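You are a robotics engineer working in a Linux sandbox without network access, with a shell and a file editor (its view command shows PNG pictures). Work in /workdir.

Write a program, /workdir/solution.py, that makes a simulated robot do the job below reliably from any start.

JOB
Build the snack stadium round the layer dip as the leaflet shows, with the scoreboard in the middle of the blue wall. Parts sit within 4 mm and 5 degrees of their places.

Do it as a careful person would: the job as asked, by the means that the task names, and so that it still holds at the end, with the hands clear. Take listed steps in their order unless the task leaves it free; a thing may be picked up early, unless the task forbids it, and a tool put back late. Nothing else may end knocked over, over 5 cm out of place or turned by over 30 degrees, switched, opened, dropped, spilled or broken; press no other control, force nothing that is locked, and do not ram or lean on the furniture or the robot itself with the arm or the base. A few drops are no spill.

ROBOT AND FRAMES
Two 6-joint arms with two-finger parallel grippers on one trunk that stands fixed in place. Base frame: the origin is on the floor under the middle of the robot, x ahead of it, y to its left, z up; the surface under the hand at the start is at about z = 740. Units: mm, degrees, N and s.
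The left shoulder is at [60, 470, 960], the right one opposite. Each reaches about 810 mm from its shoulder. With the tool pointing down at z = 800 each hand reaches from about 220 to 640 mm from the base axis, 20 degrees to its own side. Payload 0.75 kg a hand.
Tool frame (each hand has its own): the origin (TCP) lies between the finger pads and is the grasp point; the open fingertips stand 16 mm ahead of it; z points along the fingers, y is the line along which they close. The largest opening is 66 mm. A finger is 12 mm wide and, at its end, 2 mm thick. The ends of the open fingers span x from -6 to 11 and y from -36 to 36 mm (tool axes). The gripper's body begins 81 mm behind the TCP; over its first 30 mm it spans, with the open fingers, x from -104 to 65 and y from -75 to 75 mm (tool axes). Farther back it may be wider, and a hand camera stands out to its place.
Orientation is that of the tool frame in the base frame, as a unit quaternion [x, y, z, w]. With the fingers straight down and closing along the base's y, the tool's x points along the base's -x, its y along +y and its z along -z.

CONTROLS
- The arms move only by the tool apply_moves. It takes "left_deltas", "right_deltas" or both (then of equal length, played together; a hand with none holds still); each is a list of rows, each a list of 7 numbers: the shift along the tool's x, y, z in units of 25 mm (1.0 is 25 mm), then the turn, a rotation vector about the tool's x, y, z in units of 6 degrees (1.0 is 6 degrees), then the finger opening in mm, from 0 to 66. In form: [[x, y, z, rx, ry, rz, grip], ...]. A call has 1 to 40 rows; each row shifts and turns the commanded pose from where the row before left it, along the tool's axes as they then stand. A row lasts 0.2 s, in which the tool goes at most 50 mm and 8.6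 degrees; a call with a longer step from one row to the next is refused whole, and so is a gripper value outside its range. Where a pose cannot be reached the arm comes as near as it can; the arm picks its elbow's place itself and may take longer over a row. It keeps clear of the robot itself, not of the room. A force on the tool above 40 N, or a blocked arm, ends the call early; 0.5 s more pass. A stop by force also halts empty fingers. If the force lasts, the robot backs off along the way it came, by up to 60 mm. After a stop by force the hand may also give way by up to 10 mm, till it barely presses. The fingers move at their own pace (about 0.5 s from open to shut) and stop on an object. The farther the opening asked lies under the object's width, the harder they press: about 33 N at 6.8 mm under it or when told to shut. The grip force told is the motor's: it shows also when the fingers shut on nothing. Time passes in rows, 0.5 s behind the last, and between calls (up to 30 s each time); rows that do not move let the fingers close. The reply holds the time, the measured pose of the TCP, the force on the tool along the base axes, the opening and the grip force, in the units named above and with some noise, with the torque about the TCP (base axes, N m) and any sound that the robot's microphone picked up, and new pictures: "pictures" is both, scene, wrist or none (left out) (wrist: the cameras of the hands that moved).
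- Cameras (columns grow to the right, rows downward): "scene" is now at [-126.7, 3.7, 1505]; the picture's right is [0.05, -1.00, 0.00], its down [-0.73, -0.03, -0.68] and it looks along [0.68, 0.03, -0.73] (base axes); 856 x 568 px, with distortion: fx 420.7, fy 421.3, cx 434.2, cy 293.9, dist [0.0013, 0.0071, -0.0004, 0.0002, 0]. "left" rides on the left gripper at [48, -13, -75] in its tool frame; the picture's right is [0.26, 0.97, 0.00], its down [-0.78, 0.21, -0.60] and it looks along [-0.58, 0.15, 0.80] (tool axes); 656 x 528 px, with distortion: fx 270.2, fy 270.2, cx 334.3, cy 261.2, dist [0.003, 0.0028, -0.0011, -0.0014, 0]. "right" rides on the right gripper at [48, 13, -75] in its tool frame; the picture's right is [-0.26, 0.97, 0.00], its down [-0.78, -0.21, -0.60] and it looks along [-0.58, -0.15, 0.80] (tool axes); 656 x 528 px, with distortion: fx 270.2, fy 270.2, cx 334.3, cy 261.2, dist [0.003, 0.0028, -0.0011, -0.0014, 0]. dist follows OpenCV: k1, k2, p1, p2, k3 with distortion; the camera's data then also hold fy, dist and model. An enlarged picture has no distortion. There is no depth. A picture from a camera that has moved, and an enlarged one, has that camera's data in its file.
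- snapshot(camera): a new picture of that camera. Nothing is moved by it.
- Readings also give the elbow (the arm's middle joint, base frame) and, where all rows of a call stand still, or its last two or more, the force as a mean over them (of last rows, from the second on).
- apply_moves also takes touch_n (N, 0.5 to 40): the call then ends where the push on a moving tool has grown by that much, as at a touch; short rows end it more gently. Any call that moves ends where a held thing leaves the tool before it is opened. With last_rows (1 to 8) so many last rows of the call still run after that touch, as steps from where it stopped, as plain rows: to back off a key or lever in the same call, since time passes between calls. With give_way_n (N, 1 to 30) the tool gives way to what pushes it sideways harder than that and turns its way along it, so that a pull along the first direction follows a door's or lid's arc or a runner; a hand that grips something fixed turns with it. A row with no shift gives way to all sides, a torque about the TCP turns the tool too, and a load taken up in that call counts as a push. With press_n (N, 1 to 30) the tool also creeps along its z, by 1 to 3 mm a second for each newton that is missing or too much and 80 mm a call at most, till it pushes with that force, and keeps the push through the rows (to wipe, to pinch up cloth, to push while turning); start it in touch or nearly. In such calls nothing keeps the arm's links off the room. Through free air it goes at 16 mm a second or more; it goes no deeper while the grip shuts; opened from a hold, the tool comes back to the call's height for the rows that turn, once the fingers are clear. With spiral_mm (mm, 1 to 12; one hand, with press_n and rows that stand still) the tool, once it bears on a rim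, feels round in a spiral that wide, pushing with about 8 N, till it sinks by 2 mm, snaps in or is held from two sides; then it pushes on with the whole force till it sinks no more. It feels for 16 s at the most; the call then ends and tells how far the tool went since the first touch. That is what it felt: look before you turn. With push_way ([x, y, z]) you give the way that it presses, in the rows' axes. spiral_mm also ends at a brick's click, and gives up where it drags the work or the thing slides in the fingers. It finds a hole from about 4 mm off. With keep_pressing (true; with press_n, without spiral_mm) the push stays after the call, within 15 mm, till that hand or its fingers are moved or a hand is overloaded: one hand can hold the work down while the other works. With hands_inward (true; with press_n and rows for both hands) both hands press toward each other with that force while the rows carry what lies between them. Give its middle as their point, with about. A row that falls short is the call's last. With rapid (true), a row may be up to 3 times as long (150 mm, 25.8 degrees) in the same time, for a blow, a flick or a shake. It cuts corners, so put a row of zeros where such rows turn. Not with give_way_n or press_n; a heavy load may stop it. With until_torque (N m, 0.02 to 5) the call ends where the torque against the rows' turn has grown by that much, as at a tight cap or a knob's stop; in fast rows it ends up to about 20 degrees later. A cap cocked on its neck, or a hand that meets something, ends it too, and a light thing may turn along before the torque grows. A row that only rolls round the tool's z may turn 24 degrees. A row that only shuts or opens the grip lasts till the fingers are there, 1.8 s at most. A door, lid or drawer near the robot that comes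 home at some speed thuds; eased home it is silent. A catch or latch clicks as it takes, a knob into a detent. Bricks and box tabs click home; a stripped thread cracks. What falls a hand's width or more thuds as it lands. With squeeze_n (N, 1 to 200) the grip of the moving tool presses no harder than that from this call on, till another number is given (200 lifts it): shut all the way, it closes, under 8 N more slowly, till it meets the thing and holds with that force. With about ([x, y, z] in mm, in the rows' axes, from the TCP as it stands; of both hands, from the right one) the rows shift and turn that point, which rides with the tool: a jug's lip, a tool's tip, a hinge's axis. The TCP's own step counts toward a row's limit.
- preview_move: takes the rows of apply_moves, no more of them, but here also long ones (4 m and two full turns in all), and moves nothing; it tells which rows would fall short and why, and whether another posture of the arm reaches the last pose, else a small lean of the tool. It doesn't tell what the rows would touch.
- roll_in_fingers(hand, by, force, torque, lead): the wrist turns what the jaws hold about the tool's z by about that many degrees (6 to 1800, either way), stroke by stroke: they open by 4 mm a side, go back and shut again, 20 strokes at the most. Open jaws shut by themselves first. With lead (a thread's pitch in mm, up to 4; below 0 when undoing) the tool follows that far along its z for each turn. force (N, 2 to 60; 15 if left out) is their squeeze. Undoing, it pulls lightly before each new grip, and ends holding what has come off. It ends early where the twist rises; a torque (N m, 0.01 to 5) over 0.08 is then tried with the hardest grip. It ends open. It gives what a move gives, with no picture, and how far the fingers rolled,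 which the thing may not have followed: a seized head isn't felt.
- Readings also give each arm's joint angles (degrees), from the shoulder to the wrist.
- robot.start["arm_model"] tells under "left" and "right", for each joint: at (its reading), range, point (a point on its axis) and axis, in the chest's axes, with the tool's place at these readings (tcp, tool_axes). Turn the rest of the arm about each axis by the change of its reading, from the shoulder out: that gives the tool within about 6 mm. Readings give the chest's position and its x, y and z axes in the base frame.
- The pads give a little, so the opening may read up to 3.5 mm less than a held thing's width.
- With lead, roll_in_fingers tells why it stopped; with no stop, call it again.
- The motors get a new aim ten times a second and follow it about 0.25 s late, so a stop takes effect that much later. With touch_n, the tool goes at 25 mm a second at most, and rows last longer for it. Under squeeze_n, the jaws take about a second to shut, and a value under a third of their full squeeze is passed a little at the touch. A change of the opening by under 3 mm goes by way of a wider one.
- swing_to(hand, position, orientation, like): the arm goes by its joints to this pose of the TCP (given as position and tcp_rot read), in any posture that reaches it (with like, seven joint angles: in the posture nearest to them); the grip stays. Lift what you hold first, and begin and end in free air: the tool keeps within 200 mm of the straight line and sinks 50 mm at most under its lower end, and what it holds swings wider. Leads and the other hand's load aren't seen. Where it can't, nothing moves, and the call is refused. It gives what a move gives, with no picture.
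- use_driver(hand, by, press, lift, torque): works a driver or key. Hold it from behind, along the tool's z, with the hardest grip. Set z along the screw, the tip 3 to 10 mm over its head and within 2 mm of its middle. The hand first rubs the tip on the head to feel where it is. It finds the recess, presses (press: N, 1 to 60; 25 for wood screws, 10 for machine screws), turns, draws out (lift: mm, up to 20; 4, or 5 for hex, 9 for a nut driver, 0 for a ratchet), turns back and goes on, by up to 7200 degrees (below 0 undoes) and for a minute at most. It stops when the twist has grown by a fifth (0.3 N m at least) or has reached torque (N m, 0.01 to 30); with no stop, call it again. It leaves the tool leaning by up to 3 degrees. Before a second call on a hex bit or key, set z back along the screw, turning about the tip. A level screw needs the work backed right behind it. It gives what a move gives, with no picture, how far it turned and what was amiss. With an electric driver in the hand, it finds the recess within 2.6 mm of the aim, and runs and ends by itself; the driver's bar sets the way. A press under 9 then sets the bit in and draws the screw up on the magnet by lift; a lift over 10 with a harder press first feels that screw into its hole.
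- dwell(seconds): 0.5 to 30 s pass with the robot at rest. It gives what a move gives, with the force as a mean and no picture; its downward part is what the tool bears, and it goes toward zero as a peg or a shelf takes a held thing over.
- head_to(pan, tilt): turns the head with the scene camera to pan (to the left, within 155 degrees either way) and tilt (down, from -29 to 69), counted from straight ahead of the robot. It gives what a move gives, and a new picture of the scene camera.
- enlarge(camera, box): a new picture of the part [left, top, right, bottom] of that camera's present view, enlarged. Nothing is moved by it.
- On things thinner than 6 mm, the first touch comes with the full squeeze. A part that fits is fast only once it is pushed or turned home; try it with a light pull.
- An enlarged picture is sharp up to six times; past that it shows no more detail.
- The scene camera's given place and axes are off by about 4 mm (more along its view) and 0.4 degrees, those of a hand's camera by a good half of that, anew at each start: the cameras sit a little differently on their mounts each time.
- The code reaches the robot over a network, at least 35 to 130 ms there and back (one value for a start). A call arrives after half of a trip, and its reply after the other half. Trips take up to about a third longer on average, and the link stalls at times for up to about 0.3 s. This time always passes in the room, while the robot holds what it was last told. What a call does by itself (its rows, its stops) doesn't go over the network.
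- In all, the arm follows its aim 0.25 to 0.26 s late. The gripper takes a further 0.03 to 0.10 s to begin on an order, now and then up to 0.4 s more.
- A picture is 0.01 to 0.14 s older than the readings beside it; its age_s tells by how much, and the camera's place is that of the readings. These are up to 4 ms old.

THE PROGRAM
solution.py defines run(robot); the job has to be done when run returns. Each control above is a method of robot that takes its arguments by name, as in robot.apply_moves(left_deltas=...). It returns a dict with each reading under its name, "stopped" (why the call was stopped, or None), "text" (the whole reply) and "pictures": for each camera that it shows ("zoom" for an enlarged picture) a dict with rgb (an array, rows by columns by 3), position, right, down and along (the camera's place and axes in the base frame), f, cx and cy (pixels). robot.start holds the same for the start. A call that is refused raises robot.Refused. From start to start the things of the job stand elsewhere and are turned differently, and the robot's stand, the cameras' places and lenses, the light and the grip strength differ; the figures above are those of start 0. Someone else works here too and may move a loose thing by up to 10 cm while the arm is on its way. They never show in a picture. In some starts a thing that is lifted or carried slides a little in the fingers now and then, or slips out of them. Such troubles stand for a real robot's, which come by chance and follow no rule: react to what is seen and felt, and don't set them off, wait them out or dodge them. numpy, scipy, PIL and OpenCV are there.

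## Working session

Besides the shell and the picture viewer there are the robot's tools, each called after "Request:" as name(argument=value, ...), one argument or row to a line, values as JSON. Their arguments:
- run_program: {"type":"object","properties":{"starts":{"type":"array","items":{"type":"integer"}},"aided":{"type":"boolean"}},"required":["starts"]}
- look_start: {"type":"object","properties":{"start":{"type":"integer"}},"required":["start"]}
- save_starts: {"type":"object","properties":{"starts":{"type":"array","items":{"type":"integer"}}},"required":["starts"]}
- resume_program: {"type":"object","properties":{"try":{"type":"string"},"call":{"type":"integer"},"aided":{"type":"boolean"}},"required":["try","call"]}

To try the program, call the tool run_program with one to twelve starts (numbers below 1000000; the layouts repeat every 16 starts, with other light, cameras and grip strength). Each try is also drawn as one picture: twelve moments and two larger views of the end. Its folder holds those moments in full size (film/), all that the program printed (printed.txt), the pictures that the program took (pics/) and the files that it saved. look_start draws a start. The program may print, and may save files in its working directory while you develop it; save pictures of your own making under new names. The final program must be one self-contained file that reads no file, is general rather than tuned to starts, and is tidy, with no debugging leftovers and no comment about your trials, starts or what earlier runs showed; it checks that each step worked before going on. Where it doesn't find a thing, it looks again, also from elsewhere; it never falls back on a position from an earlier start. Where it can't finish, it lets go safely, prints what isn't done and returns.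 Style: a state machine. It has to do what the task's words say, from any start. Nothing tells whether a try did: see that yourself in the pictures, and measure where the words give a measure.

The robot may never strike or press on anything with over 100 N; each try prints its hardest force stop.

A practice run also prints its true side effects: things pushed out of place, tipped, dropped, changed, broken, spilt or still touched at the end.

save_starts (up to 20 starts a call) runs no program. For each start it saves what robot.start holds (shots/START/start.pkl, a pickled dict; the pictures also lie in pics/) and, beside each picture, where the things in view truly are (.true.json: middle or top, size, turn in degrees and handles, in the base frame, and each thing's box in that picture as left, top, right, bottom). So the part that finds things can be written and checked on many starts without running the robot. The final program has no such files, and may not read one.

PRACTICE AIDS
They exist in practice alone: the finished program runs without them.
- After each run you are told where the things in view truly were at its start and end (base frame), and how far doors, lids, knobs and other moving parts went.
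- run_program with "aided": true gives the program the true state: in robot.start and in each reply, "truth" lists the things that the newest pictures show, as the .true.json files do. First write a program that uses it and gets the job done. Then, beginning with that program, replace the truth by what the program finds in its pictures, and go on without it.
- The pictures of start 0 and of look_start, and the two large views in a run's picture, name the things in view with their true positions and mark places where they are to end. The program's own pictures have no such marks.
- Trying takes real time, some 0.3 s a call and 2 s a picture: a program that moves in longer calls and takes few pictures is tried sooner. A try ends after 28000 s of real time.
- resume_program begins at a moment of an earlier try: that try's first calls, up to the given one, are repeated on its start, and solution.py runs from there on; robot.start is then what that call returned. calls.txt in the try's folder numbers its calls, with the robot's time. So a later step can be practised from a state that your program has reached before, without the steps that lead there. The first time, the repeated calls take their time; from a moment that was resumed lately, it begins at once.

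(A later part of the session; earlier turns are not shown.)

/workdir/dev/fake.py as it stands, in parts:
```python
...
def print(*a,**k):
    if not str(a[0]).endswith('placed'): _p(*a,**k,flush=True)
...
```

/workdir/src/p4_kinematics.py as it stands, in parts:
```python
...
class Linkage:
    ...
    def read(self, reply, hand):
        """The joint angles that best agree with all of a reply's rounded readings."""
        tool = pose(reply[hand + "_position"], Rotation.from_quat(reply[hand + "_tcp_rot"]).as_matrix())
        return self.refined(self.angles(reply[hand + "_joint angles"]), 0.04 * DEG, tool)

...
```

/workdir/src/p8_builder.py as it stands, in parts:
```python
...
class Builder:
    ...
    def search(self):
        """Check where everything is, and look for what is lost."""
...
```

View /workdir/runs/026_start95/film.png

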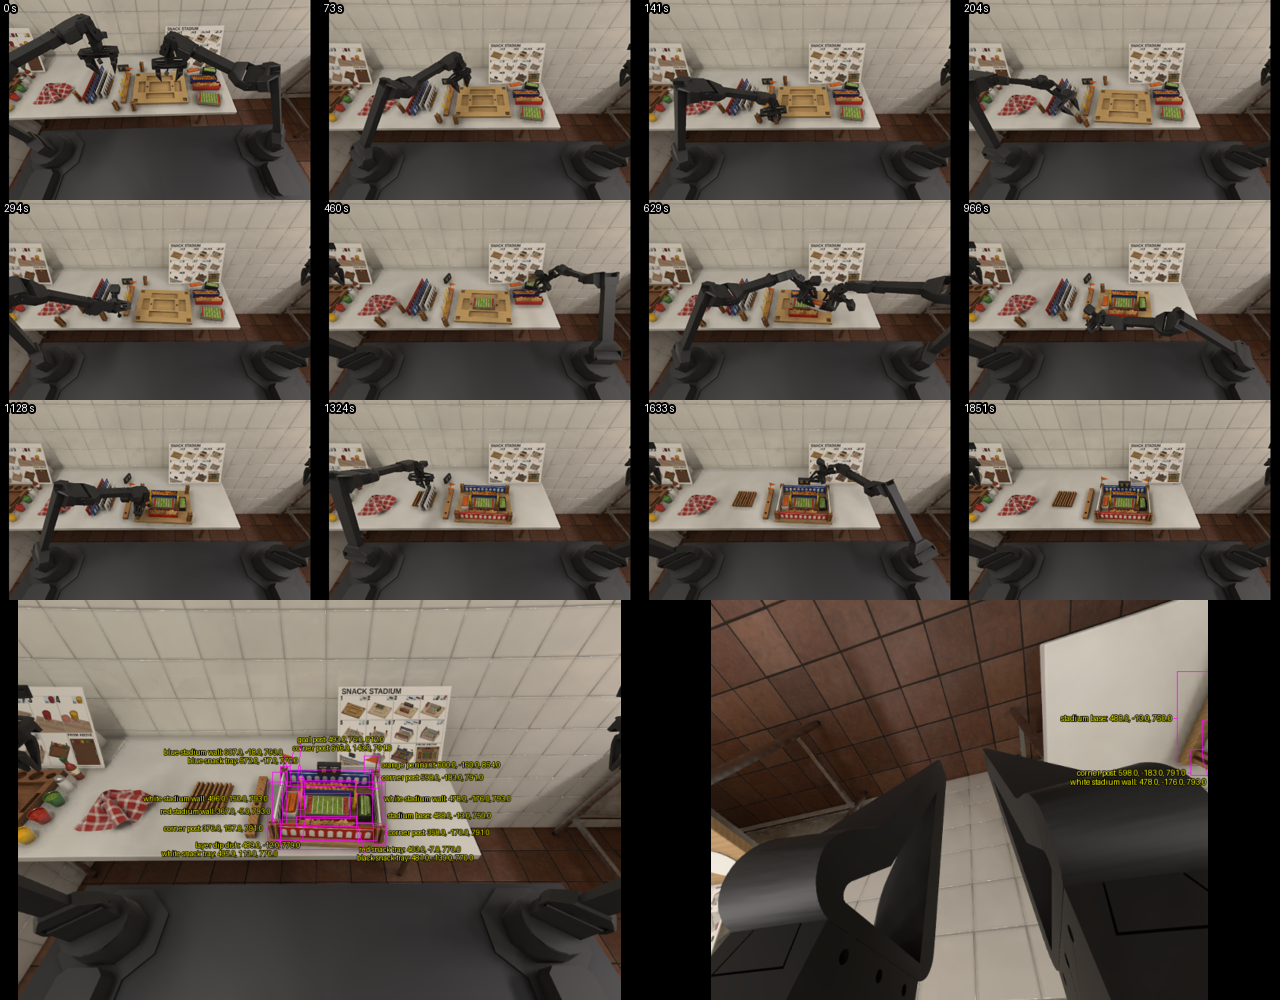

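```bash
cd /workdir; for s in 79:48,68 79:117,136 95:49,66 44:24,44 44:68,86; do echo "== $s"; sed -n "${s#*:}p" runs/026_start${s%:*}/log.txt | cut -c1-230; done
```

```text
== 79:48,68
ERRAND base[536.  -4.]->drag cpu0 l(60,-125,31|h180 t-40 o16v)0.7
  APPROACH call 70 t164 real 381
      l n36 miss [ 2.  -0.6 -1.5  0.1 -0.3  0.2] F [-4.3, 3.6, 2.4] 
    L9 x1 0.1s base 0.99x260/0.99x260 [ 0.1  0.   0.  -0.  -0.  -0. ] | l[ 0.5  0.6 -0. ]w49.8c[ 0.  -0.1  0. ] 
  GRASP call 75 t175 real 396
      l n9 miss [ 0.   0.8  1.7  0.  -0.   0.1] F [-10.7, 11.8, 6.0] 
    L10 x1 0.1s base 0.99x206/0.99x260 [-0.  -0.  -0.1  0.  -0.   0. ] | l[-0.3  0.4 -0. ]w49.8c[ 0.  -0.1  0. ] 
      l n3 miss [ 1.1 -0.2  1.7 -0.4 -0.3  0.1] F [-6.0, 8.2, 4.3] 
      l n3 miss [ 0.1  0.2  0.6  0.  -0.2  0.2] F [-6.9, 8.9, 3.4] 
      l n5 miss [ 0.2  0.5  0.6 -0.2  0.1  0.1] F [-9.8, 11.8, 6.3] 
  DRAG call 82 t183 real 409
      l n14 miss [10.3  6.4 -0.   0.  -0.4  1. ] F [9.0, -8.4, -10.0] 
      l n8 miss [15.6  7.9 -0.3 -0.2 -0.2  1.6] F [-1.9, 8.5, 4.5] 
      l n8 miss [10.9  6.8 -0.   0.2 -0.1  1.3] F [12.0, -13.1, -8.8] 
      l n9 miss [-0.7 -2.8  2.5 -0.3  0.  -0.1] F [6.4, -7.1, -7.5] 
      l n28 miss [ 0.3  0.9 -1.4  0.1 -0.1 -0. ] F [10.3, 4.9, 3.8] 
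    L11 x1 0.1s base 0.99x260 [ 0.8 -0.2  0.   0.   0.  -0.1] 
  CHOOSE call 90 t201 real 435
ERRAND corner post[365. 274.]->aside cpu4 l(0,0,46|h-90 t-0 o16v)0.0
  APPROACH call 96 t201 real 455
      l n18 miss [ 0.2  0.4 -0.1  0.3  0.2  0.4] F [2.5, -1.5, 5.6] 
== 79:117,136
ERRAND holder[544. 238.]->drag cpu2 l(125,0,25|h180 t40 o16v)1.3
  APPROACH call 159 t287 real 615
      l n15 miss [ 1.3 -0.4  1.2 -0.1 -0.   0. ] F [0.9, -1.6, 4.0] 
    L24 x1 0.1s holder 0.95x105/0.95x68 [ 0.   0.   0.1 -0.1  0.1  0. ] | l[-0.3  0.2 -0.8]w47.9c[-0.   0.  -0.1] 
  GRASP call 164 t295 real 627
      l n9 miss [ 2.5  1.2  2.3 -0.3 -0.4  0.3] F [-4.2, 4.8, 5.2] 
    L25 x1 0.2s holder 0.88x129/0.88x136 [-0.  -0.   0.1 -0.1  0.   0. ] | l[ 0.   0.4 -0.3]w47.9c[-0.   0.  -0.1] 
      l n3 miss [ 0.   0.4 -0.4 -0.   0.2  0.1] F [-3.8, 5.4, 3.3] 
      l n7 miss [-0.7 -0.6  0.2  0.1 -0.3  0.2] F [-2.7, 4.2, 5.7] 
  DRAG call 170 t303 real 638
      l n8 miss [-0.7 -0.6  0.4 -0.4  0.1 -0.1] F [6.0, -7.7, -8.3] 
      l n9 miss [-2.  -0.4 -0.9  0.1  0.3 -0.5] F [-1.3, 0.8, -7.8] 
      l n20 miss [-1.5  0.5 -0.9  0.5  0.3  0.6] F [-0.5, 0.0, -7.9] 
    L26 x1 0.1s holder 0.91x223 [-0.2 -0.4  0.   0.   0.   0. ] 
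  CHOOSE call 176 t314 real 655
ERRAND corner post[724. 134.]->aside cpu1 l(-4,1,78|h-10 t55 o16v)5.1 pinch
  APPROACH call 182 t314 real 668
      l n25 miss [-0.7 -1.8 -1.2  0.2 -0.  -0.4] F [-1.6, 1.2, 3.9] 
    L27 x1 0.1s corner po 0.78x84/0.86x260 [-0.1 -0.3 -0.1 -0.2 -0.  -2.2] | l[-0.6  0.9 -0.6]w48.3c[0. 0. 0.] 
  GRASP call 187 t324 real 679
== 95:49,66
ERRAND base[525.  -3.]->drag cpu0 l(60,-125,31|h180 t-40 o16v)0.7
  APPROACH call 71 t161 real 386
      l n17 miss [ 0.7 -0.7  0.6 -0.1 -0.2  0.1] F [2.9, -3.2, 3.7] 
    L9 x1 0.1s base 0.99x260/0.99x260 [ 0.  -0.   0.1 -0.   0.  -0. ] | l[ 0.  -0.2  0.5]w50.0c[ 0.  -0.1  0. ] 
  GRASP call 76 t168 real 397
      l n9 miss [ 0.5 -0.5  0.4 -0.3 -0.1 -0.1] F [-10.1, 12.5, 5.0] 
    L10 x1 0.2s base 0.99x175/1.00x260 [-0.2  0.   0.1 -0.   0.  -0. ] | l[-0.1  0.2  0.1]w50.0c[ 0.1 -0.1  0. ] 
      l n3 miss [-0.6 -0.1 -0.8  0.2  0.   0. ] F [13.3, -15.1, -8.2] 
      l n5 miss [ 0.5  0.2  0.8  0.2 -0.1 -0.1] F [-10.5, 10.5, 6.7] 
  DRAG call 82 t175 real 408
      l n14 miss [12.9  6.4  0.2 -0.2 -0.5  1.3] F [13.4, -12.1, -9.6] 
      l n9 miss [13.3  8.3  0.   0.1 -0.5  1.4] F [4.8, -1.8, -8.0] 
      l n7 miss [13.6  7.5 -0.1  0.1 -0.1  1.3] F [-7.9, 15.4, 5.6] 
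      l n9 miss [ 0.5 -1.6  2.3 -0.5 -0.4 -0.1] F [4.1, -5.7, -7.6] 
      l n28 miss [-1.5  0.  -0.7 -0.1  0.6  0.4] F [8.8, 3.9, 4.2] 
    L11 x1 0.1s base 0.99x260 [ 1.5 -0.9  0.   0.   0.   0.2] 
  CHOOSE call 90 t193 real 435
ERRAND corner post[353. 274.]->aside cpu4 l(0,0,46|h180 t40 o16v)0.3
== 44:24,44
ERRAND base[499. -54.]->drag cpu20 l(60,-125,31|h180 t-40 o16v)0.6
  APPROACH call 37 t116 real 325
      l n29 miss [-2.2 -1.   0.1 -0.2 -0.3 -0.5] F [1.2, -1.0, 5.0] 
    L3 x1 0.2s base 0.99x260/0.99x260 [ 0. -0.  0.  0. -0.  0.] | l[0.3 0.1 0.3]w50.0c[ 0. -0. -0.] 
  GRASP call 42 t145 real 350
      l n9 miss [1.3 0.3 0.8 0.  0.1 0.1] F [-6.8, 10.2, 5.0] 
    L4 x1 0.2s base 0.99x194/0.99x260 [ 0.  0. -0.  0. -0. -0.] | l[-0.   0.1  0.2]w50.0c[ 0. -0. -0.] 
      l n3 miss [ 1.7 -0.6  1.2 -0.2 -0.1  0.1] F [6.6, -8.4, -6.1] 
      l n3 miss [ 1.6 -0.9  1.7 -0.3 -0.1  0.1] F [11.2, -15.3, -7.8] 
      l n6 miss [ 1.  -2.   0.4 -0.3 -0.2 -0.1] F [-9.7, 14.7, 6.0] 
      l n3 miss [ 1.4 -2.   1.5 -0.4 -0.1  0.3] F [13.6, -18.6, -9.3] 
      l n3 miss [ 0.6  0.3 -0.6  0.1 -0.1  0.1] F [5.7, -11.7, -9.2] 
  DRAG call 51 t157 real 365
      l n14 miss [12.   4.8  0.1 -0.1 -0.4  1. ] F [12.8, -16.5, -4.2] 
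      l n8 miss [15.9  6.4  0.1  0.  -0.5  1.3] F [6.5, -6.6, -2.7] 
      l n8 miss [10.4  4.6  0.1  0.2 -0.2  1.1] F [4.4, -4.5, -2.4] 
      l n9 miss [ 0.5 -0.5 -1.1  0.1  0.1  0.3] F [2.1, -4.0, -7.7] 
      l n29 miss [ 0.   0.1  0.8 -0.2  0.2 -0. ] F [4.3, 2.9, 0.6] 
    L5 x1 0.1s base 0.99x260 [ 0.8 -0.6  0.   0.   0.  -0.5] 
  CHOOSE call 59 t177 real 393
ERRAND corner post[292. 149.]->aside cpu5 l(0,0,36|h-90 t-0 o16v)0.0
== 44:68,86
ERRAND holder[495. 186.]->drag cpu2 l(-125,0,25|h-0 t40 o16v)0.5
  APPROACH call 92 t222 real 493
      l n25 miss [ 0.4  0.1 -0.1  0.   0.1  0.2] F [0.4, -1.2, 4.5] 
    L12 x1 0.1s holder 0.91x111/0.94x53 [-0.  -0.   0.1 -0.1  0.1 -0. ] | l[-0.4  0.5 -0.9]w48.0c[-0.  0. -0.] 
  GRASP call 97 t233 real 507
      l n9 miss [-0.8 -0.8  0.8 -0.   0.2 -0.3] F [-4.4, 6.1, 5.2] 
    L13 x1 0.1s holder 0.90x122/0.84x114 [ 0.1 -0.1  0.1 -0.1 -0.1 -0. ] | l[ 0.5  0.2 -0.2]w48.0c[-0.   0.  -0.1] 
      l n7 miss [ 0.5 -0.3 -0.1 -0.1 -0.1  0.1] F [-3.5, 7.2, 5.7] 
  DRAG call 102 t240 real 517
      l n11 miss [-0.3  0.2  0.2 -0.2 -0.   0.1] F [5.1, -6.1, -10.6] 
      l n9 miss [-1.1 -0.1  0.4 -0.1 -0.1 -0.2] F [1.0, -0.2, -8.0] 
      l n20 miss [-0.5 -0.7  1.   0.2  0.2  0.2] F [1.1, 0.2, -5.2] 
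    L14 x1 0.1s holder 0.89x201 [-0.3  0.4  0.   0.   0.   0.1] 
  CHOOSE call 108 t253 real 537
ERRAND corner post[632. 241.]->aside cpu3 l(0,0,36|h-0 t20 o16z)0.1
  APPROACH call 114 t253 real 553
      l n21 miss [-1.1  1.7 -3.1  0.1  0.3 -0.1] F [-7.0, 3.5, 2.4] 
    L15 x1 0.3s corner po 0.93x260/0.92x260 [ 0.4 -0.1 -0.1 -0.2  0.  -0.2] | l[0.4 0.6 0.4]w42.4c[0. 0. 0.] 
  GRASP call 119 t264 real 565
```

```bash
cd /workdir; n=$(grep -n "ERRAND scoreboard.*->scoreboard" runs/026_start95/log.txt | head -1 | cut -d: -f1); sed -n "$n,+175p" runs/026_start95/log.txt | grep -v "^ *send\|^      " | cut -c1-330 | tail -120
```

```text
ERRAND scoreboard[756. 286.]->scoreboard cpu0 l(28,0,36|h180 t40 o16v)18.0
  APPROACH call 1130 t1460 real 2909
    L224 x1 0.1s scoreboar 0.97x172/0.90x260 [-0.1  0.   0.1 -0.1  0.  -0.2] | l[ 0.4  0.2 -0.3]w34.0c[-0. -0. -0.] 
  GRASP call 1136 t1472 real 2924
    L225 x1 0.1s scoreboar 0.89x200/0.90x198 [-0.2 -0.1 -0.  -0.   0.1 -0. ] | l[-0.1  0.2 -0.1]w34.0c[ 0. -0. -0.] 
  LIFT call 1145 t1483 real 2938
    L226 x3 0.2s scoreboar 0.68x139/0.94x97 [-0.3 -0.6 -0.7  0.8 -0.3 -0.3] | l[ 0.4  0.4 -0.2]w18.0c[ 0.  0. -0.] 
  ROUTE call 1148 t1485 real 2945
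   route r(-42,0,47|h-0 t60 o16z)16.7 [428.8 -83.1 899.1]
  MEET call 1148 t1485 real 2945
    L227 x3 0.4s scoreboar 0.50x143/0.94x202 [ 0.2  0.   0.4 -0.1 -0.2 -0. ] | l[1.7 0.2 0.1]w18.0c[-0.  0. -0.] 
  APPROACH call 1151 t1491 real 2956
    L228 x1 0.1s scoreboar 0.70x137/0.84x137/0.94x205 [ 0.6 -0.  -1.4 -0.3  0.6 -0.2] | l[-0.2 -1.  -0.3]w18.0c[-0.  0. -0.] | r[ 0.6 -0.1 -0.2]w34.0c[-0.  0.  0.] 
  GRASP call 1156 t1498 real 2969
    L229 x1 0.1s scoreboar 0.87x135/0.86x111/0.96x203 [-0.1 -0.   0.1  0.1  0.   0.1] | l[ 0.3 -0.  -0.4]w18.0c[-0.  0. -0.] | r[ 0.3  1.  -0.3]w34.0c[-0.  0.  0.] 
  TAKE_OVER call 1167 t1510 real 2989
    L230 x1 0.1s scoreboar 0.91x120/0.96x250 [-1.3  0.6 -0.8 -0.6 -0.1 -0.2] | r[ 0.1 -0.3  0.1]w18.0c[-0.  0.  0.] 
  ROUTE call 1173 t1519 real 3005
   route r(-42,0,47|h-0 t60 o16v)3.8 [602.1 -18.2 811.5]
  CARRY call 1173 t1519 real 3006
    L231 x1 0.1s scoreboar 0.92x120/0.92x212 [ 0.2 -1.5  0.5  1.8  0.8  0.9] | base 0.97x22/0.95x13 [-0.3 -0.1  0.   0.   0.   0.2] | blue wall 0.81x64/0.98x260 [ 0.   0.6 -0.4  0.1 -0.4 -0.6] | r[-0.7 -0.5 -0.7]w18.0c[0. 0. 0.] ERR[ 0.7 -2.4 87.4 -0.   0.5 -1.7] 
    L232 x1 0.2s scoreboar 0.94x119/0.93x214 [ 0.  -0.  -0.   0.1 -0.  -0.1] | base 0.00x0/0.99x22 [-0.1  0.3  0.   0.   0.  -0.2] | blue wall 0.60x91/0.95x260 [ 0.   0.  -0.3 -0.1 -0.2 -0.1] | r[-1.   0.   0.8]w18.0c[0. 0. 0.] ERR[-1.1 -1.3 29.5 -0.1 -0.1  0.4] 
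  ALIGN call 1180 t1526 real 3020
    L233 x1 0.1s scoreboar 0.92x117/0.94x215 [-0.   0.  -0.2  0.1 -0.2  0. ] | base 0.00x0/1.00x12 [ 0.  0.  0.  0.  0. -0.] | blue wall 0.63x87/0.95x260 [ 0.   0.  -0.   0.  -0.1 -0.1] | r[ 0.5 -0.  -0. ]w18.0c[-0.  0.  0.] ERR[ 2.1 -2.4 28.7  0.  -1.7  0.1] h15.9 a0.56
  PECK call 1185 t1530 real 3029
    L234 x1 0.2s scoreboar 0.94x117/0.95x214 [ 0.  -0.  -0.1  0.1 -0.1  0. ] | base 0.00x0/1.00x14 [ 0.4  0.   0.   0.   0.  -0. ] | blue wall 0.51x100/0.97x190 [ 0.   0.2 -0.2  0.3  0.4  0.5] | r[-0.1  0.   0.5]w18.0c[-0.  0.  0.] ERR[ 0.3  0.8 10.3  1.4 -0.9 -0.5] h-2.8 a0.40
  PUSH call 1188 t1532 real 3034
    L235 x1 0.2s scoreboar 0.95x118/0.97x214 [ 0.4  0.1 -0.  -0.1  0.4  0.2] | base 0.00x0/1.00x12 [-0.3 -0.   0.   0.   0.   0. ] | blue wall 0.61x85/0.93x173 [-0.   0.2 -0.1 -0.4  0.4  0.4] | r[ 0.4 -0.5 -0.2]w18.0c[0. 0. 0.] ERR[ 1.9  0.   2.3 -0.  -0.1 -0.6] h-11.6 a2.59
    L236 x1 0.2s scoreboar 0.94x116/0.94x214 [-0.2  0.1 -0.   0.1 -0.2 -0.2] | base 0.00x0/1.00x12 [0. 0. 0. 0. 0. 0.] | blue wall 0.62x83/0.95x174 [-0.   0.2 -0.1 -0.1  0.1  0.1] | r[ 0.2  0.3 -0.1]w18.0c[-0.1  0.   0. ] ERR[ 2.1  0.2  2.3 -0.3 -0.5 -0.2] h-11.3 a2.05
  RELEASE call 1194 t1535 real 3049
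    L237 x1 0.2s scoreboar 0.90x145/0.93x253 [-1.7  0.5  2.3  1.   0.2  0.1] | base 0.00x0/1.00x13 [0. 0. 0. 0. 0. 0.] | blue wall 0.01x0/0.98x212 [-0.   0.1  0.   0.  -0.   0. ] | r[-0.1 -1.  -0. ]w34.0c[0.1 0.  0. ] ERR[ 1.7 -0.4  2.3 -1.  -0.2  0.1] 
>>> RELEASE: the scoreboard does not sit in its place
  RECOVER call 1199 t1540 real 3059
  SEARCH call 1203 t1550 real 3068
   lost []
  CHOOSE call 1209 t1550 real 3078
ERRAND scoreboard[603. -16.]->scoreboard cpu0 r(-28,0,47|h-0 t65 o16v)14.3
  APPROACH call 1209 t1550 real 3078
    L238 x1 0.1s scoreboar 0.89x92/0.92x253 [ 0.1  0.3 -0.3 -0.6 -0.2 -0.5] | r[-1.  -0.8  0.1]w34.0c[0. 0. 0.] 
  GRASP call 1214 t1559 real 3089
    L239 x1 0.1s scoreboar 0.73x157/0.93x202 [ 0.3  0.2 -0.3  0.1 -0.5 -0.6] | r[-0.1 -0.2  1. ]w34.0c[-0.  0.  0.] 
  LIFT call 1225 t1573 real 3105
    L240 x1 0.1s scoreboar 0.91x128/0.91x191 [ 0.6 -1.4 -1.1  1.9  0.4  0.7] | r[ 0.3  0.5 -1.2]w18.0c[-0.  0.  0.] 
  ROUTE call 1228 t1575 real 3112
   route r(-28,0,47|h-0 t65 o16v)7.2 [602.7 -18.1 811.5]
  CARRY call 1228 t1575 real 3112
    L241 x1 0.2s scoreboar 0.93x122/0.91x194 [-0.2  0.   0.1 -0.1 -0.2  0.1] | base 1.00x14/0.99x10 [-0.2 -0.   0.   0.   0.   0.1] | blue wall 0.90x68/0.98x260 [-0.1  0.3 -0.1 -0.   0.2 -0.2] | r[-0.6 -0.8 -0.9]w18.0c[0.1 0.  0. ] ERR[-2.5  1.4 83.7 -0.2 -0.5  0.2] 
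    L242 x1 0.1s scoreboar 0.93x128/0.88x195 [ 0.2  0.  -0.1  0.1  0.1 -0.1] | base 0.00x0/1.00x12 [ 0.1  0.1  0.   0.   0.  -0.1] | blue wall 0.58x103/0.93x210 [ 0.  -0.1  0.  -0.   0.2  0.3] | r[ 0.2  0.5 -0.3]w18.0c[-0.  0.  0.] ERR[ 0.3  0.8 24.8 -0.1  0.4 -0.1] 
  ALIGN call 1235 t1581 real 3126
    L243 x1 0.2s scoreboar 0.93x128/0.91x194 [-0.1  0.  -0.   0.  -0.2 -0.1] | base 0.00x0/1.00x12 [ 0.   0.1  0.   0.   0.  -0. ] | blue wall 0.56x80/0.93x222 [ 0.  -0.1  0.1 -0.   0.2  0.2] | r[ 0.  -0.1 -0.3]w18.0c[-0.  0.  0.] ERR[ 1.5 -1.7 23.8 -1.1 -0.1 -0. ] h10.1 a0.40
  PECK call 1239 t1585 real 3135
    L244 x2 0.3s scoreboar 0.95x121/0.93x194 [-0.1  0.   0.1 -0.  -0.1  0.2] | base 0.00x0/1.00x13 [ 0.1  0.1  0.   0.   0.  -0. ] | blue wall 0.56x83/0.95x173 [ 0.   0.6 -0.5 -0.4 -1.2 -1.2] | r[-0.5 -0.3  1.1]w18.0c[-0.  0.  0.] ERR[ 0.8  1.6 14.7 -0.  -0.4  1.6] h1.0 a2.92
  BACK_OFF call 1242 t1586 real 3140
    L245 x3 0.5s scoreboar 0.93x128/0.91x194 [ 0.   0.  -0.1  0.1 -0.  -0.2] | base 0.00x0/1.00x12 [-0. -0.  0.  0.  0.  0.] | blue wall 0.52x86/0.84x214 [-0.   0.1  0.1  0.4  0.3  0.3] | r[ 0.3  0.3 -0.4]w18.0c[-0.1  0.   0. ] ERR[ 0.3 -1.1 19.2 -0.5 -0.1  1.1] h5.4 a1.06
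  ALIGN call 1245 t1588 real 3146
    L246 x1 0.2s scoreboar 0.93x128/0.92x194 [ 0.1  0.   0.  -0.1  0.3 -0.1] | base 0.00x0/1.00x12 [-0.1 -0.   0.   0.   0.  -0. ] | blue wall 0.58x79/0.93x214 [ 0.   0.1  0.1 -0.   0.   0.1] | r[ 0.2 -0.2 -0.2]w18.0c[0. 0. 0.] ERR[ 1.7 -1.5 23.6 -0.6 -0.2  0.5] h9.8 a0.55
  PECK call 1249 t1592 real 3154
    L247 x1 0.2s scoreboar 0.94x116/0.97x195 [ 0.   0.2 -0.1 -0.  -0.5  0.2] | base 0.00x0/1.00x12 [-0.  -0.1  0.   0.   0.   0. ] | blue wall 0.59x75/0.94x138 [ 0.  -0.5 -0.3  1.3  0.1  0.5] | r[-0.2  0.3  0.7]w18.0c[-0.   0.   0.1] ERR[-0.4  0.2  2.2  0.9 -0.1 -0.4] h-11.6 a2.20
  PUSH call 1252 t1594 real 3159
    L248 x1 0.2s scoreboar 0.93x115/0.90x194 [-0.2 -0.   0.1 -0.   0.1 -0.3] | base 0.00x0/0.99x12 [ 0.3  0.   0.   0.   0.  -0. ] | blue wall 0.62x76/0.92x136 [-0.   0.7 -0.1 -1.5  0.1  0.3] | r[-0.7 -0.3  0.8]w18.0c[-0.1 -0.   0. ] ERR[ 0.3  0.7  2.3 -1.  -0.3 -0.5] h-11.3 a1.77
    L249 x1 0.2s scoreboar 0.93x122/0.95x194 [ 0.2  0.1 -0.1  0.   0.1  0.2] | base 0.00x0/1.00x12 [-0.  0.  0.  0.  0.  0.] | blue wall 0.64x78/0.93x137 [-0.   0.4  0.  -0.9 -0.1 -0.1] | r[-0.4 -0.   0. ]w18.0c[0. 0. 0.] ERR[ 0.8  1.   2.5 -0.5 -0.4 -0.5] h-11.1 a1.38
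  RELEASE call 1258 t1597 real 3173
    L250 x1 0.2s scoreboar 0.90x87/0.92x253 [-2.8 -2.1  0.9 -0.6  0.4  0.5] | base 0.00x0/0.97x13 [-0.4  0.1  0.   0.   0.   0. ] | blue wall 0.89x4/0.97x192 [-0.2 -0.4  0.   1.6  0.3  0.2] | r[ 2.   0.3 -2.3]w34.0c[0. 0. 0.] ERR[ 2.8 -0.2  0.9  0.6 -0.4  0.3] 
>>> RELEASE: the scoreboard does not sit in its place
  RECOVER call 1263 t1602 real 3183
  SEARCH call 1267 t1612 real 3192
   lost []
  CHOOSE call 1273 t1612 real 3201
ERRAND scoreboard[603. -15.]->scoreboard cpu0 r(-42,0,47|h-0 t60 o16z)16.9
  APPROACH call 1273 t1612 real 3201
    L251 x1 0.1s scoreboar 0.85x156/0.93x253 [ 0.2  0.4  0.1  0.1 -0.4 -0.8] | r[-0.  -0.5 -0.7]w34.0c[0. 0. 0.] 
  GRASP call 1278 t1620 real 3212
    L252 x1 0.1s scoreboar 0.94x137/0.92x253 [ 0.3  0.1 -0.2 -0.2 -0.3 -0.4] | r[0.2 0.7 2.2]w34.0c[-0.  0.  0.] 
  LIFT call 1287 t1631 real 3226
    L253 x1 0.1s scoreboar 0.92x121/0.89x206 [-1.6 -1.2 -0.5  1.3  0.7  0.9] | r[-0.6 -0.9 -2. ]w18.0c[-0.  0.  0.] 
  ROUTE call 1290 t1633 real 3233
   route r(-42,0,47|h-0 t60 o16v)10.4 [602.6 -18.  811.5]
  CARRY call 1290 t1633 real 3233
    L254 x1 0.1s scoreboar 0.85x120/0.95x211 [-0.5  0.9  0.3 -1.3 -0.6 -1. ] | base 0.99x21/0.93x11 [-0.4 -0.2  0.   0.   0.   0.1] | blue wall 0.87x80/0.98x260 [-0.   0.3  0.2  0.5 -0.6 -0.7] | r[ 0.5 -1.1 -1.7]w18.0c[0.1 0.  0. ] ERR[ 0.9  0.1 86.2 -0.3 -1.   2.6] 
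    L255 x1 0.1s scoreboar 0.94x120/0.90x209 [ 0.8 -0.8 -0.2  1.3  0.9  1. ] | base 0.00x0/1.00x12 [ 0.3  0.2  0.   0.   0.  -0.1] | blue wall 0.50x120/0.95x260 [ 0.  -0.3 -0.1 -0.1  0.3  0.4] | r[0.5 0.3 0.2]w18.0c[-0.  0.  0.] ERR[-0.1 -1.4 27.2  0.1  0.8 -1.6] 
  ALIGN call 1297 t1639 real 3247
    L256 x1 0.2s scoreboar 0.94x121/0.93x212 [-0.2  0.  -0.1  0.  -0.3  0. ] | base 0.00x0/1.00x12 [ 0.1  0.   0.   0.   0.  -0. ] | blue wall 0.58x85/0.94x231 [ 0.   0.  -0.  -0.1 -0.2 -0.2] | r[-0.  -0.1 -0.2]w18.0c[0. 0. 0.] ERR[ 1.8 -1.  23.4 -0.5 -0.6  0.5] h9.9 a1.12
    L257 x1 0.2s scoreboar 0.94x120/0.92x212 [-0.1  0.  -0.1  0.  -0.2  0. ] | base 0.00x0/1.00x13 [0. 0. 0. 0. 0. 0.] | blue wall 0.58x83/0.93x230 [ 0.  -0.1  0.  -0.   0.2  0.3] | r[ 0.4 -0.   0.2]w18.0c[-0.  0.  0.] ERR[ 0.8 -1.1 20.8  0.3 -0.5  0.1] h7.1 a0.30
  PECK call 1303 t1644 real 3259
    L258 x1 0.2s scoreboar 0.92x119/0.93x212 [-0.8  0.  -0.2  0.3 -1.2 -0.8] | base 0.00x0/1.00x16 [ 0.4  0.1  0.   0.   0.  -0. ] | blue wall 0.55x77/0.96x188 [-0.   0.1 -0.1  1.1 -0.1  0. ] | r[-0.3  0.4  0.4]w18.0c[0.1 0.  0.1] ERR[-0.7 -0.1  8.6  0.3 -1.4  0.1] h-4.4 a1.45
  PUSH call 1306 t1645 real 3264
    L259 x1 0.2s scoreboar 0.95x117/0.98x211 [ 0.1  0.1  0.1 -0.3  0.2  0.7] | base 0.00x0/0.99x13 [-0.1 -0.1  0.   0.   0.  -0. ] | blue wall 0.64x77/0.94x155 [-0.   0.6  0.1 -1.2  0.8  1. ] | r[ 0.3 -0.3  0. ]w18.0c[-0.  0.  0.] ERR[ 1.4 -0.6  1.   0.5 -0.1 -1.5] h-12.8 a4.15
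  RELEASE call 1309 t1647 real 3271
    L260 x1 0.2s scoreboar 0.96x135/0.91x253 [-2.3 -0.4  1.1  0.5  0.4 -0.4] | base 0.00x0/0.99x13 [-0.3  0.1  0.   0.   0.  -0. ] | blue wall 0.55x3/0.97x193 [-0.  -0.2 -0.1  0.7 -0.1 -0.2] | r[-0.2  0.3 -0.1]w34.0c[0.1 0.  0.1] ERR[ 2.3 -0.6  1.1 -0.5 -0.4 -0.1] 
>>> RELEASE: the scoreboard does not sit in its place
  RECOVER call 1314 t1652 real 3281
  SEARCH call 1318 t1662 real 3290
   lost []
  CHOOSE call 1324 t1662 real 3299
ERRAND scoreboard[603. -16.]->scoreboard cpu0 r(-42,0,47|h-0 t65 o16v)23.9
  APPROACH call 1324 t1662 real 3299
    L261 x1 0.1s scoreboar 0.95x119/0.90x253 [ 0.   0.   0.1 -0.4 -0.1 -0.2] | r[-0.1  0.3 -1. ]w34.0c[0. 0. 0.] 
  GRASP call 1329 t1671 real 3310
    L262 x1 0.1s scoreboar 0.85x157/0.92x230 [ 0.4 -0.  -0.1  0.1 -0.4 -0.9] | r[-0.4  0.3  0.2]w34.0c[-0.  0.  0.] 
```

```bash
cd /workdir; for f in runs/02[456]_start*/log.txt; do python3 - "$f" <<'EOF'
import sys,re
L=open(sys.argv[1]).read().split('\n');out=[]
for i,l in enumerate(L):
    if l.startswith('  RELEASE') :
        nx=[x for x in L[i+1:i+6] if x.startswith('    L')]
        pv=[x for x in L[i-6:i] if x.startswith('    L')]
        if nx and ' scoreboar ' in nx[0][:40]:
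            out.append(re.search(r'ERR\[(.*?)\]',pv[-1]).group(1)[:14]+' -> '+re.search(r'ERR\[(.*?)\]',nx[0]).group(1))
print(sys.argv[1][5:16],' | '.join(out))
EOF
done; n=$(grep -n "RELEASE: the blue wall" runs/026_start39/log.txt | head -1 | cut -d: -f1); sed -n "$((n-22)),+22p" runs/026_start39/log.txt | grep -v "^      " | cut -c1-400;  grep -n "ERRAND\|>>>\|lost" runs/026_start39/log.txt | tail -32
```

```text
025_start30  0.3  0.1  1.1 -> -0.1  0.2  1.   1.   0.2  0.2
025_start33  0.3 -0.8  0.8 ->  0.6 -1.2  0.3 -0.1 -0.3  0.6
025_start35  0.5 -0.6  0.9 ->  0.1 -0.   0.6  0.9  0.1  0.4
025_start36  0.9  0.2  0.5 ->  0.5 -0.6  0.6 -1.1  0.1  0.4
025_start37 -0.6 -1.7 -0.9 -> -0.2 -0.8 -0.2  0.6 -0.  -0.1
025_start47 
025_start48  1.3  0.3  1.8 ->  1.2 -0.8  1.1 -0.7  0.2 -0.2
025_start63 
026_start39 -0.3 -0.1  1.2 -> -0.6 -0.7  0.6  0.5  0.1  0.1
026_start44 -0.1  0.3  1.6 -> -0.5  0.3  1.1  0.2 -0.2  0. 
026_start45  1.4  0.7  0.9 ->  1.2  0.4  1.2 -0.2  0.2  0.2
026_start52 -0.5  1.1  1.  -> -0.3  1.   0.5 -0.1 -0.   0. 
026_start79  4.3 -1.   0.9 ->  4.4 -0.6  0.8  0.2 -0.1 -0.5 |  1.5 -0.9  1.  ->  1.8 -0.4  1.1 -0.1 -0.2  0.1
026_start95  2.1  0.2  2.3 ->  1.7 -0.4  2.3 -1.  -0.2  0.1 |  0.8  1.   2.5 ->  2.8 -0.2  0.9  0.6 -0.4  0.3 |  1.4 -0.6  1.  ->  2.3 -0.6  1.1 -0.5 -0.4 -0.1 |  1.6  0.5  1.8 ->  1.5  0.3  1.2  0.3 -0.2  0.1
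    L150 x1 0.3s blue wall 0.60x89/0.98x260 [ 2.7 -3.7 -2.6  2.6  0.8  1.9] | base 0.98x125/0.99x133 [-0.2 -0.1  0.   0.   0.  -0. ] | corner po 0.00x0/0.88x260 [ 0.  -0.  -0.   0.1 -0.1  0.2] | corner po 0.70x1/0.90x260 [-0.1  0.7  0.2 -0.1  0.2 -0. ] | l[ 0.6 -0.4  1.2]w5.2c[ 0.2 -0.1  0. ] ERR[  2.3   5.2 143.8   3.9  -1.2  -0.4] 
    L151 x1 0.3s blue wall 0.63x91/0.97x260 [-5.1  0.2  2.8 -0.1 -3.5 -0.2] | base 0.96x47/0.99x146 [ 0.1  0.   0.   0.   0.  -0. ] | corner po 0.00x0/0.88x260 [ 0.   0.  -0.  -0.  -0.   0.1] | corner po 0.00x0/0.89x260 [ 0.2  0.7  0.1  0.  -0.1 -0. ] | l[-0.4 -0.7  0.8]w5.2c[ 0.1 -0.1  0. ] ERR[-1.7 -1.9 77.8 -0.2  3.7  0.2] 
  ALIGN call 845 t1247 real 2332
    L152 x1 0.3s blue wall 0.70x96/0.97x260 [-0.2  0.1 -0.1 -0.   0.1  0. ] | base 0.97x53/0.99x144 [ 0. -0.  0.  0.  0.  0.] | corner po 0.00x0/0.88x260 [ 0.  -0.  -0.   0.   0.  -0.1] | corner po 0.00x0/0.91x260 [-0.1  0.2  0.   0.2  0.  -0.1] | l[0.1 0.  0.7]w5.2c[ 0.1 -0.1  0. ] ERR[ 2.   3.3 84.   1.1 -0.4 -0.1] h18.2 a0.38
  PECK call 848 t1250 real 2339
    L153 x1 0.2s blue wall 0.69x91/0.98x260 [-0.1  0.2  0.7 -0.1 -0.1 -0.1] | base 0.98x35/0.99x151 [-0.1 -0.   0.   0.   0.   0. ] | corner po 0.00x0/0.88x260 [ 0.3 -1.6 -0.2  0.3 -0.3 -0.1] | corner po 0.00x0/0.86x260 [-0.   0.3  0.   0.1  0.   0.3] | l[-0.5 -0.   0.7]w5.2c[ 0.1 -0.1  0. ] ERR[-1.1 -1.1 58.3 -0.6  0.5 -0.3] h-7.2 a0.64
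  PUSH call 851 t1251 real 2345
    L154 x1 0.3s blue wall 0.67x92/0.97x260 [-0.4  0.3  0.  -0.2 -0.1 -0.1] | base 0.99x33/0.99x155 [-0. -0.  0.  0.  0.  0.] | corner po 0.00x0/0.89x260 [ 0.1 -0.1 -0.  -0.3  0.2 -0.3] | corner po 0.00x0/0.90x260 [ 0.3  1.2  0.2 -0.6  0.3 -0. ] | l[-0.8  0.1  0.8]w5.2c[ 0.1 -0.1  0. ] ERR[-0.1 -1.2 42.3  0.6  0.1 -0.5] h-24.5 a3.69
    L155 x1 0.2s blue wall 0.69x94/0.97x260 [ 1.   0.7 -0.7 -0.4  0.3  0.5] | base 0.98x29/0.99x84 [ 0.2  0.   0.   0.   0.  -0. ] | corner po 0.00x0/0.94x208 [ 0.1 -0.3 -0.1 -0.   0.2 -0.7] | corner po 0.00x0/0.92x260 [ 0.5  1.2  0.2 -0.2  1.8 -0. ] | l[-0.1  0.  -0.5]w5.2c[ 0.1 -0.1  0. ] ERR[-0.5 -0.9 21.5  0.6 -0.5 -1.3] h-44.1 a7.25
    L156 x1 0.3s blue wall 0.68x94/0.97x212 [-0.5  1.5  0.6 -0.9 -0.2  0.2] | base 0.99x26/0.99x84 [-0. -0.  0.  0.  0.  0.] | corner po 0.00x0/0.93x119 [ 0.2  0.1 -0.  -0.1  0.2 -0.2] | corner po 0.00x0/0.95x260 [ 0.1  0.6  0.  -0.  -1.1  0.3] | l[-0.3 -0.   0.4]w5.2c[ 0.1 -0.1  0. ] ERR[-0.3 -0.2  2.1 -0.2  0.  -0.9] h-64.8 a10.77
    L157 x1 0.2s blue wall 0.76x92/0.97x212 [-0.5  1.   0.2 -0.9 -0.3 -0.4] | base 0.99x26/0.99x77 [ 0.1 -0.1  0.   0.   0.  -0. ] | corner po 0.00x0/0.94x117 [-0.1 -0.  -0.  -0.   0.2  0.4] | corner po 0.00x0/0.95x260 [ 0.1  0.6  0.1 -0.2 -0.1 -0. ] | l[-0.2 -0.   0.8]w5.5c[ 0.1 -0.1  0. ] ERR[-0.6 -0.3  2.1 -0.6  0.  -0.9] h-64.8 a10.45
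  RELEASE call 863 t1260 real 2375
    L158 x1 0.3s blue wall 0.69x260/0.97x260 [ 3.1 -0.1  1.5  0.8 -0.2 -1. ] | base 0.94x58/0.99x81 [-0.   0.1  0.   0.   0.  -0. ] | corner po 0.85x260/0.96x260 [-0.5  1.3  0.4  0.1 -0.5  0.6] | corner po 0.00x0/0.93x260 [-0.3 -0.7 -0.1  0.3  0.1 -0.1] | l[ 0.7 -0.9 -1.7]w22.6c[ 0.1 -0.1  0. ] ERR[ 3.7 -0.2  1.5  0.8 -0.2 -0.6] 
>>> RELEASE: the blue wall does not sit in its place
370:>>> right goal post: placed
372:ERRAND corner post[285. 268.]->far left corner post cpu2 l(0,0,46|h90 t10 o16z)1.5
403:>>> far left corner post: placed
406:ERRAND corner post[727. 245.]->aside cpu3 l(0,0,74|h-0 t60 o16v)1.4
432:ERRAND corner post[ 249. -177.]->far right corner post cpu2 r(0,0,46|h-90 t20 o16z)0.1
475:>>> far right corner post: placed
477:ERRAND corner post[413. 534.]->near right corner post cpu2 l(0,0,46|h-90 t40 o16v)0.6
656:>>> near right corner post: placed
658:ERRAND corner post[561. 289.]->near left corner post cpu1 l(0,0,46|h-90 t10 o16z)0.7
696:>>> near left corner post: placed
698:ERRAND blue wall[435. 409.]->blue wall cpu0 l(-80,0,58|h180 t-30 o10v)11.6
738:>>> RELEASE: the blue wall does not sit in its place
743:   lost []
745:ERRAND blue wall[549. -12.]->blue wall cpu0 r(40,0,58|h180 t40 o16v)3.5
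783:>>> blue wall: placed
785:ERRAND red wall[436. 455.]->red wall cpu2 l(0,0,58|h180 t10 o16z)1.0
839:>>> red wall: placed
841:>>> CHOOSE: no white wall can be brought to its place
846:   lost []
848:>>> CHOOSE: no white wall can be brought to its place
851:   lost []
853:ERRAND white wall[437. 387.]->left white wall cpu9 l(0,0,58|h-0 t10 o16v)1.4
924:>>> left white wall: placed
926:ERRAND white wall[438. 354.]->right white wall cpu4 l(40,0,50|h-0 t-40 o16v)12.1
980:>>> right white wall: placed
982:ERRAND scoreboard[506. 626.]->scoreboard cpu1 l(14,0,47|h180 t55 o16v)2.4
1015:>>> scoreboard: placed
1017:ERRAND pennant[599. 240.]->left pennant cpu7 l(0,0,55|h-0 t20 o16z)0.1
1083:>>> left pennant: placed
1085:ERRAND pennant[549. 232.]->right pennant cpu3 l(0,0,86|h-0 t-0 o16v)15.5
1146:>>> right pennant: placed
1151:>>> The stadium is built.
```

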